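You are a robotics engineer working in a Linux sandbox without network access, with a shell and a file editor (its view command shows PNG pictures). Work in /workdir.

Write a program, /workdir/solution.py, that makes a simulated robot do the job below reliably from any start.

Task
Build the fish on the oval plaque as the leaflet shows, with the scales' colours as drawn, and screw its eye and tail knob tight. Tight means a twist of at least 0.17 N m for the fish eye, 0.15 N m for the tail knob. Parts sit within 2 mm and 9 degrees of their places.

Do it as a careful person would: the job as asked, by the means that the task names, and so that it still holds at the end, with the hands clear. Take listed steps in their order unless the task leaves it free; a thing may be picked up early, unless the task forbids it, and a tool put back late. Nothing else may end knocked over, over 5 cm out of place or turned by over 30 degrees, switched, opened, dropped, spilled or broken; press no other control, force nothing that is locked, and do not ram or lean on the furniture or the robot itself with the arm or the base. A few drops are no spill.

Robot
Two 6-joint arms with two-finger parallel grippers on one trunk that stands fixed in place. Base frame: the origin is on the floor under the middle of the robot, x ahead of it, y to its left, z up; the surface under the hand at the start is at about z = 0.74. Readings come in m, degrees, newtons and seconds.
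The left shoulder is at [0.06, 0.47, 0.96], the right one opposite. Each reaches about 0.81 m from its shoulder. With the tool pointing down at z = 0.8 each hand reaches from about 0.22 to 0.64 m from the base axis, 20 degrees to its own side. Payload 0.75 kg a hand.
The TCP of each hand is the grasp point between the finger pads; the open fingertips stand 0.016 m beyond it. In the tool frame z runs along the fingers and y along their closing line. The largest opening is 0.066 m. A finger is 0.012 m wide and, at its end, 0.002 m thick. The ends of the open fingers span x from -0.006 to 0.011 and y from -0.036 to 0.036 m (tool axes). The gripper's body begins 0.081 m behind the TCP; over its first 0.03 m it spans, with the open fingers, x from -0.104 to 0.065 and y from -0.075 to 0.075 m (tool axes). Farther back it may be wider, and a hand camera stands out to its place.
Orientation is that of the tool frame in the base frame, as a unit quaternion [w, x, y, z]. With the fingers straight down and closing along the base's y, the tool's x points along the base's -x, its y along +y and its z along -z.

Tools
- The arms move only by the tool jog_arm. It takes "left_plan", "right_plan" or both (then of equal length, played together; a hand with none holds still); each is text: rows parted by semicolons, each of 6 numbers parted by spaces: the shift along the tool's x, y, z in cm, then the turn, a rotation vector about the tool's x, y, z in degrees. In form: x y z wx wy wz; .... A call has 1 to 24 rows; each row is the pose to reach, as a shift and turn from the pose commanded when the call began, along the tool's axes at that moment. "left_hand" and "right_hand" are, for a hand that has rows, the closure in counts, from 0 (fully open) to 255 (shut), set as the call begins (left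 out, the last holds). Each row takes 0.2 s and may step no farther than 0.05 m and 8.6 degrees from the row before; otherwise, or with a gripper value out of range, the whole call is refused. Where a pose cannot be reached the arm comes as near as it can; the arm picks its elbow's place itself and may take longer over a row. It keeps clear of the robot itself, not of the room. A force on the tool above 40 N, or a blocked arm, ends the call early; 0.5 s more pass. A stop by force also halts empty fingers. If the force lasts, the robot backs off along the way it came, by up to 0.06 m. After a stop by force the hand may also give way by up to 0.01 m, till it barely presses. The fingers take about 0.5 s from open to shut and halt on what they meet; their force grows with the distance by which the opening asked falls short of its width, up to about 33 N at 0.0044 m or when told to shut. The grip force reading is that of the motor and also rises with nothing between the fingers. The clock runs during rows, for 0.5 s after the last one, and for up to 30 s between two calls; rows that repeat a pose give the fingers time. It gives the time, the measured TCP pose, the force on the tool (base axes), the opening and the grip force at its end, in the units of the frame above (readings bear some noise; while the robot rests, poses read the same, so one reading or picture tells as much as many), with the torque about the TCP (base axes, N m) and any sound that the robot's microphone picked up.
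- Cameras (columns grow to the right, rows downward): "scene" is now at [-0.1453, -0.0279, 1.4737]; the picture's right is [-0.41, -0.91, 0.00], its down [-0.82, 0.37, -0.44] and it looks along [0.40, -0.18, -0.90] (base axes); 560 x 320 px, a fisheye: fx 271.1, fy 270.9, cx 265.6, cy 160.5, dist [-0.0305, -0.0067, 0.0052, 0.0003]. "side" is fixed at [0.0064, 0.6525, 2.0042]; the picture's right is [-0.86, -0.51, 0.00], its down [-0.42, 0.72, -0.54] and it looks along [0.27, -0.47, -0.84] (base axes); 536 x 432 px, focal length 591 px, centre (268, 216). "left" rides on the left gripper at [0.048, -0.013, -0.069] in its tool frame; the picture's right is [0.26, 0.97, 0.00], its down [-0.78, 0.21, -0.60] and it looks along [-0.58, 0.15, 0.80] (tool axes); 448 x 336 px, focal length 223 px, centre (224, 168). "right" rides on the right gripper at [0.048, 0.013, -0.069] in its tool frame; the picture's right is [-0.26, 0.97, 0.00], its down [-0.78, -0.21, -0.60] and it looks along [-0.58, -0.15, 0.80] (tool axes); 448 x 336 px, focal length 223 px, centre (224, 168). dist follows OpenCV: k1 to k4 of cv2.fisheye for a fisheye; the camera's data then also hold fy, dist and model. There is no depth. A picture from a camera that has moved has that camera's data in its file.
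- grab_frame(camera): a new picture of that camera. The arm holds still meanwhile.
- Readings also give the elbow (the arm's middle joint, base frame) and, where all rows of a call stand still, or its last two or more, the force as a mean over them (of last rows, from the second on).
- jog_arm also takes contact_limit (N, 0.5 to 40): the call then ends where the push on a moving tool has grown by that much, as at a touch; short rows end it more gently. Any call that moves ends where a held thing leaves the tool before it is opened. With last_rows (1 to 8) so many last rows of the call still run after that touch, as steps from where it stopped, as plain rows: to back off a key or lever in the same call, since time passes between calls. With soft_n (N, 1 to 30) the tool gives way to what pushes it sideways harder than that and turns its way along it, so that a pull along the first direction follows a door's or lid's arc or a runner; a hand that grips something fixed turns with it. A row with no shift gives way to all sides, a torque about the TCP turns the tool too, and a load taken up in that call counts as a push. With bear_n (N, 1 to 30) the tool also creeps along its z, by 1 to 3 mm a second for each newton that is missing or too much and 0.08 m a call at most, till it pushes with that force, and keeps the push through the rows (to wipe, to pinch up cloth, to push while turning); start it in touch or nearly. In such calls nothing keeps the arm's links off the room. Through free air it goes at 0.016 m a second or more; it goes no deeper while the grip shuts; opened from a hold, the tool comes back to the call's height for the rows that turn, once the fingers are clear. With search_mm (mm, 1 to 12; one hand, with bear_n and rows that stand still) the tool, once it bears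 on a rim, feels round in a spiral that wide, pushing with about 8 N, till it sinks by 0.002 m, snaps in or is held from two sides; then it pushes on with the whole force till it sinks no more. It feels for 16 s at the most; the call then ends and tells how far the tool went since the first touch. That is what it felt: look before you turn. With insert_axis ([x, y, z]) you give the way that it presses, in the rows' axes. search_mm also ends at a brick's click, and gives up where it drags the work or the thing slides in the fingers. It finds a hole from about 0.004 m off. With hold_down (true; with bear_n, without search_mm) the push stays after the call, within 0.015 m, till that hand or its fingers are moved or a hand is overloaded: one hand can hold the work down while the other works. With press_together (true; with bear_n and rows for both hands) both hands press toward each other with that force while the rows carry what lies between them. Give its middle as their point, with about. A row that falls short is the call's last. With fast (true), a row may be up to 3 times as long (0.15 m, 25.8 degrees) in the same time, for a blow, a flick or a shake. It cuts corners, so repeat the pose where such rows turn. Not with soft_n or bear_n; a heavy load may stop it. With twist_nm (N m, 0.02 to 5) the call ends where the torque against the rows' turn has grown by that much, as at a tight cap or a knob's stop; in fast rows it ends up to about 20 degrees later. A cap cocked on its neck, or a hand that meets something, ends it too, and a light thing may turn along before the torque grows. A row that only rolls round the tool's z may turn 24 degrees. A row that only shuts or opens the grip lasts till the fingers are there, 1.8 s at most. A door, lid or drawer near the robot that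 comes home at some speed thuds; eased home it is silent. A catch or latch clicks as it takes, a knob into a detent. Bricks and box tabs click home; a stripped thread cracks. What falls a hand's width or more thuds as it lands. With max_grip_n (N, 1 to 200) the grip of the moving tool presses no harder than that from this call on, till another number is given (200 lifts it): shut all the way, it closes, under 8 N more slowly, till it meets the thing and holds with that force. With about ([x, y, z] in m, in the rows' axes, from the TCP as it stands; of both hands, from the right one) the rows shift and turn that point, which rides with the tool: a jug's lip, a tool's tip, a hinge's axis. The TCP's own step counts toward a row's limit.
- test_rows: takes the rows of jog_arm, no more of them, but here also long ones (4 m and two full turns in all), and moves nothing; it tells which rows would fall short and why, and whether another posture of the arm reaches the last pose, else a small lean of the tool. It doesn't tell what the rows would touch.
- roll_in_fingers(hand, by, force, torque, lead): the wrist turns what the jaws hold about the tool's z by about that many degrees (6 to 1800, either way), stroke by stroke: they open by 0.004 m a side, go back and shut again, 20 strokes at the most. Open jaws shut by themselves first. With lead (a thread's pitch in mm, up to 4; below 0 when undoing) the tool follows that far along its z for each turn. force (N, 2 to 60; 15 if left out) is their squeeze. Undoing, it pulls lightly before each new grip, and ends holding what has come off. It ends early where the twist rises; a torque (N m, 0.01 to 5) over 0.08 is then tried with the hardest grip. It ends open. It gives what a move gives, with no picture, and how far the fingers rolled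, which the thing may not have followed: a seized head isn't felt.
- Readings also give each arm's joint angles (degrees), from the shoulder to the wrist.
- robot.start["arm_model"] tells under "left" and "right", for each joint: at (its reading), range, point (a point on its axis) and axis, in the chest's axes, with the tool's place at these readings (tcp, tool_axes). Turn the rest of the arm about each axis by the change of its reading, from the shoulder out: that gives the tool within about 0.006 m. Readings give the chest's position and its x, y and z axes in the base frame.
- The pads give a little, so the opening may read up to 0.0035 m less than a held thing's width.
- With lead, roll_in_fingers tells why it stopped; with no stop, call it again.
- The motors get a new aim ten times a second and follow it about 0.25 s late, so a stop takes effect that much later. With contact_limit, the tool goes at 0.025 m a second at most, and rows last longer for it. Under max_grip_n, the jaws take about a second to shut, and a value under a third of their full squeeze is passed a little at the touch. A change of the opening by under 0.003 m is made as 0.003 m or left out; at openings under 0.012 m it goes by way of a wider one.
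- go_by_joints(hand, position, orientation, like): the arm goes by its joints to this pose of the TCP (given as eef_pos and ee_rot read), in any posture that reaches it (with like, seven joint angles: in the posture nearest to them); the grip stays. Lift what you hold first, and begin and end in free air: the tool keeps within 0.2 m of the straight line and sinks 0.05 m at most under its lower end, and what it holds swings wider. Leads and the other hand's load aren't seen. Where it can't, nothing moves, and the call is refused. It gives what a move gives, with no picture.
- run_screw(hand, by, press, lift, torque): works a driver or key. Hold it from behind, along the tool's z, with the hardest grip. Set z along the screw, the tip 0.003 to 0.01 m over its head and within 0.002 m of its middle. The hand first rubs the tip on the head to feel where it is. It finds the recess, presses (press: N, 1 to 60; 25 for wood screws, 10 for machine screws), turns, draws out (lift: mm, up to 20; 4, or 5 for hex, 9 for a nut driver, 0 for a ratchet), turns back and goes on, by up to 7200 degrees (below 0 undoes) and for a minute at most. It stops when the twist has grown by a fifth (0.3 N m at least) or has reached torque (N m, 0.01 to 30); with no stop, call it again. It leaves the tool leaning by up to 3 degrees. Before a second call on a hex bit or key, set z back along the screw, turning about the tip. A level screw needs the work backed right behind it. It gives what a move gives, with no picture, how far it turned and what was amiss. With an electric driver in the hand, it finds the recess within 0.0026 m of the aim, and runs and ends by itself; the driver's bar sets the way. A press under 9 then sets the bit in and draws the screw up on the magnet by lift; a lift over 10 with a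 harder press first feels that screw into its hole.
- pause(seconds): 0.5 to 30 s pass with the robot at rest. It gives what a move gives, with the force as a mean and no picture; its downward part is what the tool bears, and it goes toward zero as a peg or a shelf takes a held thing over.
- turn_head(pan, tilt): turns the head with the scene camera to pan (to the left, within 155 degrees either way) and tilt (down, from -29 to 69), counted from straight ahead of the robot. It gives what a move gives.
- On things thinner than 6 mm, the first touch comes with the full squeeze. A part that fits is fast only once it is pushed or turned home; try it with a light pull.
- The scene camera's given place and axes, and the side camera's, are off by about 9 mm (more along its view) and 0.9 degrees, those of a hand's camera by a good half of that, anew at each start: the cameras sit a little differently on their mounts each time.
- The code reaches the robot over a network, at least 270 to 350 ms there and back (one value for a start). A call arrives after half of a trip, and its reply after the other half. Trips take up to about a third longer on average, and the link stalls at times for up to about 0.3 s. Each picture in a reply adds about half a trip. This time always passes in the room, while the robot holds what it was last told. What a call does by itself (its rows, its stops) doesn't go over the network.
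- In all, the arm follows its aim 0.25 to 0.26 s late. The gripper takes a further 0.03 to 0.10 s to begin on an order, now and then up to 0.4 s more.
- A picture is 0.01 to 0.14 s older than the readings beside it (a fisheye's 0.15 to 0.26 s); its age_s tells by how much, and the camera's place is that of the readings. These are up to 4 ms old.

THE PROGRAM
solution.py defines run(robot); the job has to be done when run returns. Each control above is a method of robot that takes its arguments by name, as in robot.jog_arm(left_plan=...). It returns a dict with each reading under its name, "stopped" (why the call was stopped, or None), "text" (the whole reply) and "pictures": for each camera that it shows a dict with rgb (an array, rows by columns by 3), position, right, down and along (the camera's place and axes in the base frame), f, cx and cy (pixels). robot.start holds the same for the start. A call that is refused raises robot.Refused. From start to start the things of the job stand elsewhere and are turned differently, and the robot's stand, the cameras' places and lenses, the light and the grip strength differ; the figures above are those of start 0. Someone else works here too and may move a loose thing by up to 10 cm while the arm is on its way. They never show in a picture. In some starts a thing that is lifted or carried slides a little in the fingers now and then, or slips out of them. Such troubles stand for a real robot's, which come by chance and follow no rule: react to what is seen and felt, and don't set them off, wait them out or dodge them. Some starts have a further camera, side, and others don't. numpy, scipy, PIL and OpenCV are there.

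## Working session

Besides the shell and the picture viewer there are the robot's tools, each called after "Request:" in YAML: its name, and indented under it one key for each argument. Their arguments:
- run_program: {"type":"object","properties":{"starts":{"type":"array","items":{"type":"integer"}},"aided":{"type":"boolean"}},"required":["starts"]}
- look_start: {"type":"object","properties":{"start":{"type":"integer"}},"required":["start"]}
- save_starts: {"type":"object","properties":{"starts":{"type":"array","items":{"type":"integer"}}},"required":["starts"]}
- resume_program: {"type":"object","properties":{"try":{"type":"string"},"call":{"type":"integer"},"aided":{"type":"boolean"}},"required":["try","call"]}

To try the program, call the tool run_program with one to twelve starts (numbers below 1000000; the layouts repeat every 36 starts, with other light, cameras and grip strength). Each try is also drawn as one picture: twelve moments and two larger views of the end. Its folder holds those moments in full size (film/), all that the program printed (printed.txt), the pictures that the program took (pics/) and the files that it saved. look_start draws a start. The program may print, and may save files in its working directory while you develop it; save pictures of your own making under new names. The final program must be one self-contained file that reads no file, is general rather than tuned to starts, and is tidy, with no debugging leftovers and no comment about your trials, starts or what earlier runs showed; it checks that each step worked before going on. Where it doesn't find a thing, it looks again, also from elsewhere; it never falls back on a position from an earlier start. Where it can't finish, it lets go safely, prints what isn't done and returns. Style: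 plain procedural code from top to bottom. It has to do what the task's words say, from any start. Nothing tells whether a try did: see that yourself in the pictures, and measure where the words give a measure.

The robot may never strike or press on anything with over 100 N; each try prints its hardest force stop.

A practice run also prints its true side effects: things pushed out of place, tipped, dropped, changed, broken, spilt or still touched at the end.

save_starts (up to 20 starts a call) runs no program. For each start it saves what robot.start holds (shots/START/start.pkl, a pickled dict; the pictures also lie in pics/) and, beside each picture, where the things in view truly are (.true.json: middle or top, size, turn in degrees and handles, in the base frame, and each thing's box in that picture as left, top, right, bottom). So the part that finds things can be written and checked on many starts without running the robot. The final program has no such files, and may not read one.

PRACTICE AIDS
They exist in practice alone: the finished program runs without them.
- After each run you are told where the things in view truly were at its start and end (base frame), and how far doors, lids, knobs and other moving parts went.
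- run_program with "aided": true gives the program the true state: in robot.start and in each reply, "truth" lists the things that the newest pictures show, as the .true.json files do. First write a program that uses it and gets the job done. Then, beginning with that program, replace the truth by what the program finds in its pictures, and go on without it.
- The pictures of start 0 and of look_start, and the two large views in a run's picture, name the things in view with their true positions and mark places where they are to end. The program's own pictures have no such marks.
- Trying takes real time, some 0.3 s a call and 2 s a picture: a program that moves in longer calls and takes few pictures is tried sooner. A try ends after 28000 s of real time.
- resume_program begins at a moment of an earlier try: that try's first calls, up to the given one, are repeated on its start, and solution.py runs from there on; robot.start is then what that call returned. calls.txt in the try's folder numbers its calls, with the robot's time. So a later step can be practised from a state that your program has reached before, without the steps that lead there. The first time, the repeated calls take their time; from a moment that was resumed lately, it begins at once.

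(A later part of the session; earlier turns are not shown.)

```bash
cd /workdir && cat mk.sh && wc -l src/*.py && cat dev/x11.py && cat dev/wrap.py
```

```text
#!/bin/bash
# usage: mk.sh [experiment]
cd /workdir
(echo "import os; os.environ['OPENBLAS_NUM_THREADS']='1'"; cat src/*.py $1 dev/wrap.py) > solution.py
python3 -m py_compile solution.py
   94 src/10_geo.py
   56 src/15_kin.py
  178 src/20_shapes.py
  149 src/30_fit.py
   57 src/35_fingers.py
  102 src/40_filter.py
  248 src/45_detect.py
  198 src/50_move.py
  220 src/55_survey.py
  172 src/60_plan.py
  130 src/65_search.py
  305 src/70_handle.py
  102 src/80_task.py
 2011 total
def run(robot):
    job = new_job(robot); survey(job); rng = np.random.default_rng(int(robot.start['left_eef_pos'][0] * 1e4))
    for i in rng.permutation([3, 0, 17, 4, 18, 1, 6]):
        step = job.steps[i]
        plans = [plan_move(job, p, step.seat, 0) for p in job.parts if alike(p, step) and not p.fallen]
        plans = [p for p in plans if np.isfinite(p.cost)]
        if not plans: continue
        plan = plans[rng.integers(len(plans))]; arm, part = plan.arm, plan.part
        park(job, job.arms['left' if arm.hand == 'right' else 'right'])
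        dbg('TRIAL!', name_of(part))
        if pick(job, plan):
            tools = np.array([pose(tool_axes(h, 85 if part.kind in (SCALE, FIN) else 60, r), s + [0, 0, 0.105]) for s in SPOTS[under(opened(job.table, 30) & ~grow(~closed(job.table, 30), 60) & ~footprint_map([job.plaque]), SPOTS)][::5] for h in HEADINGS for r in [rng.uniform(-40, 40)]])
            cost = effort(job, arm.hand, tools) + 100 * norm(tools[:, :2, 3] - part.T[:2, 3])
            if np.isfinite(cost.min()):
                travel(job, arm, tools[cost.argmin()]); set_fingers(job, arm, OPEN); part.T = tool_pose(job, arm) @ arm.held; arm.load = None
        put_by(job, arm, part)
        for k in range(5):
            dbg('TRUE', [(t['name'], t['centre'], t['tilt']) for t in _TR[0] or [] if t['tilt'] > 3])
            snapshot(job, 'job_%d.pkl' % _N[0])
            plans = [plan_righting(job, p, k) for p in job.parts if p.fallen and p.kind is part.kind]
            if not plans: break
            plan = min(plans, key=lambda p: p.cost)
            dbg('RIGHT!', plan.arm.hand, '%.1f phi %.0f w %.0f' % (plan.cost, 180 - tilt_of(plan.grasp), plan.width * 1e3))
            if np.isinf(plan.cost): break
            make_room(job, plan.arm, plan.part.T); pick(job, plan); put_by(job, plan.arm, plan.part)
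    for arm in job.arms.values(): park(job, arm)

# ---- development logging
import pickle as _pk, time as _tm, traceback as _tb, copy as _cp
np.set_printoptions(suppress=True, linewidth=200, precision=2)
U = np.array([1e3, 1e3, 1e3, 1 / DEG, 1 / DEG, 1 / DEG])
_F = open('log.bin', 'wb'); _N = [0]; _TR = [None]; _D = open('dbg.txt', 'w')
def dbg(*a): print(_N[0], *a, file=_D, flush=True)
def rec(**k): _pk.dump(dict(k, n=_N[0]), _F); _F.flush()
_ask = ask
def ask(job, control, **arguments):
    _N[0] += 1
    try: r = _ask(job, control, **arguments)
    except job.robot.Refused as e:
        dbg('REFUSED', control, e, arguments); raise
    if r.get('truth'): _TR[0] = r['truth']
    if r['stopped']: dbg('STOPPED', control, r['stopped'])
    rec(what='call', name=control, k=arguments, r={k: v for k, v in r.items() if k != 'pictures'}, before={h: a.command for h, a in job.arms.items()})
    return r
_look = look
def look(job, arm):
    v = _look(job, arm); v.n = _N[0]
    rec(what='view', view=dict(vars(v), rgb=v.rgb.astype('u1'), free=None), C=camera_pose(job.known, v))
    return v
_fit = fit_shape
def fit_shape(view, shape, T0, spread, levels, start=None, free=None):
    f = _fit(view, shape, T0, spread, levels, start, free)
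    who = _tb.extract_stack(limit=2)[0].name
    if who not in ('find_parts', 'ways_to_lie', 'identify', '<listcomp>', 'plaque_guesses'):
        name = [k.name for k in LOOSE_KINDS + [PLAQUE] if k.shape is shape]
        rec(what='fit', who=who, view=view.n, kind=name and name[0], T0=T0, spread=spread, fit=f and dict(vars(f)))
        dbg('  fit', who, view.n, name and name[0], f and '%.2f strain %.1f x %s' % (f.score, f.strain, f.x * U))
    return f
def snapshot(job, name):
    _pk.dump(dict(known=job.known, arms=job.arms, table=job.table, steps=job.steps, lost=job.lost, leaflet=job.leaflet, plaque=job.plaque, parts=job.parts, fitted=job.fitted, n=_N[0]), open(name, 'wb'))
def truth_of(job, part, T=None):
    if not _TR[0]: return None
    T = part.T if T is None else T
    off = {'scale': -5.3, 'fin': -13.7, 'tail': 25, 'plaque': 12}.get(part.kind.name, 0)
    c = [t for t in _TR[0] if part.kind.name in t['name'] and (part.kind is not SCALE or part.colour in t['name'])]
    t = min(c, key=lambda t: norm(np.array(t['centre'][:2]) - T[:2, 3]), default=None)
    if t is None or norm(np.array(t['centre'][:2]) - T[:2, 3]) > .04: return None
    return (pose(rot_z(t['yaw']), t['centre'][:2] + [t['foot_top_z'][0]]) @ shift(off * MM, 0, 0))[:3, 3] * 1e3, t['yaw'], t['tilt'], t['foot_top_z']
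_run = run
def run(robot):
    t = _tm.time()
    try: _run(robot)
    finally: print('real %.0f s, cpu %.0f s' % (_tm.time() - t, _tm.process_time()))
```

```bash
cd /workdir && cat src/60_plan.py src/65_search.py
```

```text
# ---------------------------------------------------------------- choosing hand, grasp and relay spot

HEADINGS = np.arange(0, 360, 15)
PITCHES = np.array([-24, -12, 0, 8, 16, 24, 32, 40, 48])
GRASP_AXES = np.array([[tool_axes(heading, pitch) for pitch in PITCHES] for heading in HEADINGS])
PAD_X, TIP_Z, LEEWAY = 3.4 * MM, 16.1 * MM, 24 * MM
PAD = np.array([PAD_X, 0, TIP_Z - 4 * MM])
SPOTS = GRID[25:-60:10, 50:-50:10].reshape(-1, 3).astype(float) * [1, 1, 0] + [0, 0, TABLE_Z]
CAMERA_POINTS = np.array([[x, y, z] for x, z in ((75, -60), (65, -81)) for y in (-35, 0, 35)]) * MM
RELAY_COST = 4


def grasp_poses(kind):
    """The tool's pose in a part's frame for each heading and pitch."""
    pad = [0 if kind in NUTS else PAD_X, 0, TIP_Z]
    grasps = np.tile(np.eye(4), GRASP_AXES.shape[:2] + (1, 1))
    grasps[..., :3, :3] = GRASP_AXES
    grasps[..., :3, 3] = -GRASP_AXES @ pad
    grasps[..., 2, 3] += kind.tip_height + 4 * MM * np.abs(np.sin(PITCHES * DEG))
    return grasps


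def effort(job, hand, tools):
    """How awkward each tool pose is for an arm; infinite where it can't or mustn't go."""
    q = inverse(hand, tools)
    room = clearance(job, apply_each(tools, HAND_POINTS)).min(-1)
    margins = [(q[..., 2] - 33) / 25, (172 - q[..., 2]) / 8, (120 - np.abs(q[..., 3])) / 70, (q[..., 4] - 12) / 15,
               (118 - q[..., 4]) / 10, (163 - np.abs(q[..., 5])) / 20, (room - 0.006) / 0.025]
    cost = sum(np.where(m < 0, np.inf, 3 * np.clip(1 - m, 0, 1) ** 2) for m in margins)
    return cost + np.arccos(np.clip(-tools[..., 2, 2], -1, 1)) / (25 * DEG)


def spot_efforts(job):
    """For each hand, the effort of each grasp at each spot of the table."""
    tools = np.tile(grasp_poses(SCALE), (len(SPOTS), 1, 1, 1, 1))
    tools[..., :3, 3] += SPOTS[:, None, None]
    return {hand: np.array([effort(job, hand, part) for part in tools], np.float32) for hand in HANDS}


def room_at_spots(job, part):
    """How much bare table there would be round the part at each spot."""
    bare = job.table & ~footprint_map([job.plaque] + without(job.parts, part))
    column, row = cells_of(SPOTS).T
    return cv2.distanceTransform(np.pad(bare, 1).astype(np.uint8), cv2.DIST_L2, 5)[row + 1, column + 1] * CELL \
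        - max(part.kind.shape.radius, 0.025)


def fitting_efforts(job, part, seat):
    """The effort of setting the part on its seat with each grasp."""
    cost = effort(job, "right", job.plaque.T @ seat @ grasp_poses(part.kind))
    cost += np.where(PITCHES > 30, np.inf, np.abs(PITCHES) / 12)
    if part.kind in NUTS:
        return np.where(PITCHES == 0, cost.min(0, keepdims=True), np.inf) + 0 * HEADINGS[:, None]
    trailing = {"scale": 180, "fin": 0, "tail": 180, "head": 0}[part.kind.name]
    return cost + 1.5 * (1 - np.cos((HEADINGS - trailing) * DEG))[:, None]


def crowding(job, part, points):
    """Infinite for each set of the hand's points that would touch the plaque or another part."""
    heights = np.maximum(0.028 * grow(footprint_map(without(job.parts, part)), 10),
                         0.05 * grow(footprint_map([job.plaque]), 2))
    return np.where((points[..., 2] < TABLE_Z + under(heights, points)).any(-1), np.inf, 0)


def plan_move(job, part, seat, failures):
    """The next move of a part toward its seat: hand, grasp and, if it has to be set down on the way, where.

    After each failure another side of the part is preferred.
    """
    grasps = grasp_poses(part.kind)
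    body = apply_each(grasps, CAMERA_POINTS)
    room = room_at_spots(job, part)
    usable = np.flatnonzero(room > 0.008)
    goal = (job.plaque.T @ seat)[:3, 3]
    detour = norm(SPOTS[usable] - part.T[:3, 3]) + norm(SPOTS[usable] - goal)
    stop = RELAY_COST + 2 * detour + 2 * np.clip(1 - room[usable] / 0.03, 0, 1)
    onward = {"left": np.full(GRASP_AXES.shape[:2], np.inf), "right": fitting_efforts(job, part, seat)}
    relays = {hand: np.full(GRASP_AXES.shape[:2] + (2,), -1) for hand in HANDS}
    crowded = crowding(job, part, SPOTS[usable, None, None, None] + body)
    efforts = {hand: job.spot_efforts[hand][usable] + crowded for hand in HANDS}
    for _ in range(3 if len(usable) else 0):
        for turn in range(len(HEADINGS)):
            there = {hand: np.roll(efforts[hand], -turn, 1) for hand in HANDS}
            rest = stop + np.min([(there[hand] + onward[hand]).min((1, 2)) for hand in HANDS], 0)
            for hand in HANDS:
                total = there[hand] + rest[:, None, None]
                better = total.min(0) < onward[hand]
                onward[hand] = np.minimum(onward[hand], total.min(0))
                relays[hand][better] = np.c_[usable[total.argmin(0)[better]], np.full(better.sum(), turn)]
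    plans, dislike = [], min(failures, 3) * np.cos((HEADINGS[:, None] + 137 * failures) * DEG) * 0.7
    for hand in HANDS:
        total = effort(job, hand, part.T @ grasps) + crowding(job, part, apply(part.T, body)) + dislike + onward[hand]
        best = np.unravel_index(total.argmin(), total.shape)
        spot, turn = relays[hand][best]
        plans.append(Record(cost=total[best], part=part, arm=job.arms[hand], grasp=grasps[best], hold=grasps[best],
                            width=part.kind.grip_width,
                            relay=pose(rot_z(HEADINGS[turn]), SPOTS[spot]) if spot >= 0 else None))
    return min(plans, key=lambda plan: plan.cost)


def hand_outline(width):
    """The hand's points for fingers this far apart, and the room that each should have under it."""
    tips = np.array([[x, side * (width / 2 + 2 * MM), TIP_Z] for x in (-1.4 * MM, 8.3 * MM) for side in (1, -1)])
    body = HAND_POINTS[HAND_POINTS[:, 2] < 0]
    return np.r_[tips, body], np.r_[np.full(len(tips), 1.5 * MM), np.full(len(body), 8 * MM)]


def fingers_clear(points, grasp, width):
    x, y, z = (apply(inv(grasp), points) - PAD).T
    return not ((np.abs(y) > width / 2) & (z < 5.5 * MM) & (np.abs(x) < 7.5 * MM - 0.3 * z)).any()


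def all_grasps(kind):
    """Each way to grasp a kind: the tool's pose before the fingers shut and after, and the width.

    A plate can be pinched askew, since it turns flat between the fingers.
    """
    for grasp in grasp_poses(kind).reshape(-1, 4, 4):
        yield grasp, grasp, kind.grip_width
    points = np.concatenate([kind.shape.points * [share, share, 1] for share in (1, 0.8, 0.6)])
    for middle, closing, width in kind.grips:
        for side in (1, -1):
            axes = Rotation.align_vectors([closing], [[0, side, 0]])[0].as_matrix()
            for turn in range(0, 360, 8):
                pads = pose(axes @ rot([0, turn * DEG, 0]), np.array(middle) * MM)
                for skew in range(-45, 46, 15) if width < 5 else [0]:
                    grasp, hold = (pads @ pose(rot([angle * DEG, 0, 0])) @ shift(*-PAD) for angle in (skew, 0))
                    if fingers_clear(points, hold, (width + 6) * MM) and fingers_clear(points, grasp, (width + 18) * MM):
                        yield grasp, hold, width * MM


def plan_righting(job, part, failures):
    """A grasp on a fallen part from which the hand can turn it as nearly upright as may be."""
    grasps, shut, widths = zip(*all_grasps(part.kind))
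    tools = part.T @ np.array(grasps)
    points, room = (np.array(values) for values in zip(*map(hand_outline, widths)))
    points = apply_each(tools, points)
    above = points[..., 2] - TABLE_Z - room
    things = without(job.parts, part) + [altered(step, T=job.plaque.T @ step.seat) for step in job.fitted]
    relief = np.max([PEG_TOP * MM * grow(footprint_map([job.plaque]), 1)] + [
        (apply(thing.T, thing.kind.shape.points)[:, 2].max() - TABLE_Z) * grow(footprint_map([thing]), 1)
        for thing in things], axis=0)
    cost = np.where(above.min(1) < 0, np.inf, np.clip((under(relief, points) - above).max(1) / (2 * MM), 0, 8))
    cost += [max(140 - tilt_of(hold), 0) / 9 + tilt_of(inv(grasp) @ hold) / 15 for grasp, hold in zip(grasps, shut)]
    cost += np.random.default_rng(failures).random(len(cost)) * min(failures, 4)
    totals = {hand: effort(job, hand, tools) + cost for hand in HANDS}
    hand = min(HANDS, key=lambda hand: totals[hand].min())
    best = totals[hand].argmin()
    return Record(cost=totals[hand][best], part=part, arm=job.arms[hand], grasp=grasps[best], hold=shut[best],
                  width=widths[best], relay=None)


def resting_pose(job, arm):
    """Where on the table the held part is best let go, as nearly upright as the hand's way of holding it allows."""
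    axis = np.cross(-arm.held[2, :3], [0, 0, 1])
    points, room = hand_outline(arm.width + 0.012)
    poses, costs = [], []
    for tilt in range(0, 101, 5):
        T = pose(rot(axis / (norm(axis) + 1e-9) * tilt * DEG))
        T = raised(T, -lowest(arm.load.kind, T))
        fall = max(0, (room - apply(T @ inv(arm.held), points)[:, 2]).max())
        if fall < 0.03 or not tilt:
            poses += [pose(rot_z(turn)) @ raised(T, fall) for turn in HEADINGS]
            costs += [tilt / 8 + fall / 0.004] * len(HEADINGS)
    room = room_at_spots(job, arm.load)
    detours = 5 * norm(SPOTS - tool_pose(job, arm)[:3, 3]) + 200 * np.maximum(0.025 - room, 0)
    spots = np.argsort(detours + np.minimum(job.spot_efforts[arm.hand].min((1, 2)), 100))[:80:2]
    poses = np.array([shift(*SPOTS[spot]) @ np.array(poses) for spot in spots])
    total = np.minimum(effort(job, arm.hand, poses @ inv(arm.held)), 100) + costs + detours[spots, None]
    return poses[np.unravel_index(total.argmin(), total.shape)]


# ---------------------------------------------------------------- looking for what is lost

SEARCH_PLACES = [np.array([x, y, TABLE_Z]) for x in (0.3, 0.55) for y in np.arange(-0.8, 0.41, 0.2)]


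def viewpoint(job, arm, point, distance, turn):
    """An easy tool pose from which a point shows, about that far round from the shoulder's side, and its cost."""
    tools = np.array([[aimed_at(arm, point, axes, distance) for axes in row] for row in GRASP_AXES])
    cost = effort(job, arm.hand, tools) + np.abs(wrap(HEADINGS - bearing(arm, point) - turn))[:, None] / 20
    cost += np.where(apply_each(tools, HAND_POINTS)[..., 2].min(-1) < TABLE_Z + 0.06, np.inf, 0)
    return tools[np.unravel_index(cost.argmin(), cost.shape)], cost.min()


def look_at(job, arm, point, distance, turn):
    """A picture of a point; None if the arm finds no place to take it from."""
    tool, cost = viewpoint(job, arm, point, distance, turn)
    if np.isinf(cost):
        return None
    make_room(job, arm, tool)
    travel(job, arm, tool, None if arm.load else OPEN)
    return look(job, arm)


def handiest_arm(job, point):
    return min(job.arms.values(), key=lambda arm: norm(point - SHOULDER[arm.hand]) + 0.15 * norm(point - arm.command[:3, 3]))


def regain_plaque(job):
    """Looks at the plaque from above, and finds it anew if it has been moved; False if it doesn't show."""
    last = job.plaque.T
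    for side in (0, 70, -70):
        view = look_at(job, job.arms["right"], last[:3, 3], 0.3, side)
        for T in plaque_guesses(view, camera_pose(job.known, view), last) if view else []:
            job.plaque.T = at_height(flat(T), last[2, 3])
            loosen(job.known, job.plaque, 0.005, 3, tilt=0.1)
            if track_work(job, view) and match(view, RIM, expect(job.known, view, job.plaque).T, view.free) > 0.12:
                return True
    job.plaque.T = last
    return False


def missing_kinds(job):
    """The kinds of which the steps that are left need more than are known."""
    return [kind for kind in LOOSE_KINDS if sum(p.kind is kind for p in job.parts) < sum(s.kind is kind for s in job.steps)]


def unexplained(job, view):
    """The view without the pixels that known parts take up."""
    camera = inv(camera_pose(job.known, view))
    masks = silhouettes(job, view)[0] + [paint(view, part.kind.shape, camera @ part.T) > 0 for part in job.parts]
    return altered(view, free=view.free & ~grow(union(masks, view.free), 2))


def check_parts(job, view):
    """Measures the plaque and the loose parts that a view shows well, and forgets those that are gone."""
    camera = inv(camera_pose(job.known, view))
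    if share_shown(view, PLAQUE, camera @ job.plaque.T) > 0.3:
        jostle(job.known, job.plaque, 1 * MM, 0.4)
        track_work(job, view)
    for part in sorted(job.parts, key=lambda part: norm((camera @ part.T)[:3, 3])):
        if norm((camera @ part.T)[:3, 3]) < 0.32 and share_shown(view, part.kind, camera @ part.T) == 1:
            jostle(job.known, part, 2 * MM, 4)
            if not track_part(job, view, part, least=0.45):
                dbg('GONE!', name_of(part), part.T[:2, 3])
                job.parts = without(job.parts, part)


def odd_spots(job, view):
    """The places on the table or the plaque where a view shows something that isn't accounted for."""
    cells = sort_cells(unexplained(job, view), camera_pose(job.known, view), job.arms[view.hand].wood)
    odd = opened(closed(cells.part, 1) & cells.shown, 2) & closed(job.table, 40) & (GRID[..., 0] < job.leaflet - 0.015)
    return [np.r_[GRID[tuple(blob.T)][:, :2].mean(0), TABLE_Z] for blob in blobs(odd, 170e-6, 0.015)
            if cells.busy[tuple(blob.T)].sum() > 25]


def identify(job, views, spot, kinds):
    """The part of one of these kinds that explains best what all the views show at a spot, and its score."""
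    lift = 0.02 * under(footprint_map([job.plaque]), spot)
    cameras, best = [camera_pose(job.known, view) for view in views], Record(merit=0, score=0)
    for kind in kinds:
        for T in [T for view, camera in zip(views, cameras) for T in ways_to_lie(unshaded(view), camera, kind, spot, lift)]:
            fits = [fit_shape(unshaded(view), kind.shape, inv(camera) @ T, variances(0.004, 3, 0.004, 3), [(2, 1.2), (1, 1)])
                    for view, camera in zip(views, cameras)]
            if all(fits):
                score = np.mean([[fit.score, match(view, kind.shape, fit.T, view.free)] for view, fit in zip(views, fits)])
                merit = (score - 0.002 * sum(fit.strain for fit in fits)) * kind.area ** 0.08
                if merit > best.merit:
                    best = Record(merit=merit, score=score, kind=kind, T=cameras[-1] @ fits[-1].T)
    return best


def inspect(job, spot, kinds):
    """Looks at a spot from two sides, and enters the part that lies there in whatever way."""
    arm, views = handiest_arm(job, spot), []
    for side in (60, -60):
        view = look_at(job, arm, spot, 0.16, side)
        if view:
            check_parts(job, view)
            views.append(unexplained(job, view))
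    best = identify(job, views, spot, kinds)
    dbg('INSPECT!', spot[:2], '%.2f' % best.score, best.score and (best.kind.name, int(tilt_of(best.T)), best.T[:3, 3]))
    if best.score > 0.5:
        fallen = tilt_of(best.T) > (25 if best.kind in NUTS else 12) or under(footprint_map([job.plaque]), best.T[:3, 3])
        part = new_thing(job, best.kind, "white", best.T, fallen)
        note_colour(job, views[-1], part, inv(camera_pose(job.known, views[-1])) @ best.T)
        loosen(job.known, part, 0.005, 5, *((0.004, 5) if fallen else ()))
        job.parts.append(part)
        track_part(job, views[-1], part)


def look_over(job, place, side, kind):
    """Looks for a part of this kind round a place, and brings what is known there up to date; True if it finds one."""
    count = sum(part.kind is kind for part in job.parts)
    view = look_at(job, handiest_arm(job, place), place, 0.27, side)
    if view:
        check_parts(job, view)
        for spot in sorted(odd_spots(job, view), key=lambda spot: norm(spot - place))[:4]:
            kinds = [k for k in LOOSE_KINDS if k in missing_kinds(job) or k is kind and sum(p.kind is k for p in job.parts) <= count]
            if kinds and norm(spot - place) < 0.22 and not under(footprint_map(job.parts), spot):
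                inspect(job, spot, kinds)
    return sum(part.kind is kind for part in job.parts) > count


def search_table(job, kind, failures):
    """Looks for a part of this kind all over the table, from another side after each failure."""
    likeliest = job.lost.get(kind.name, job.plaque.T[:3, 3] + [0, 0.4 if kind is SCALE else -0.4, 0])
    places = sorted(SEARCH_PLACES, key=lambda place: norm(place - likeliest))
    return any(look_over(job, place, (0, 90, -90)[failures % 3], kind) for place in places)
```

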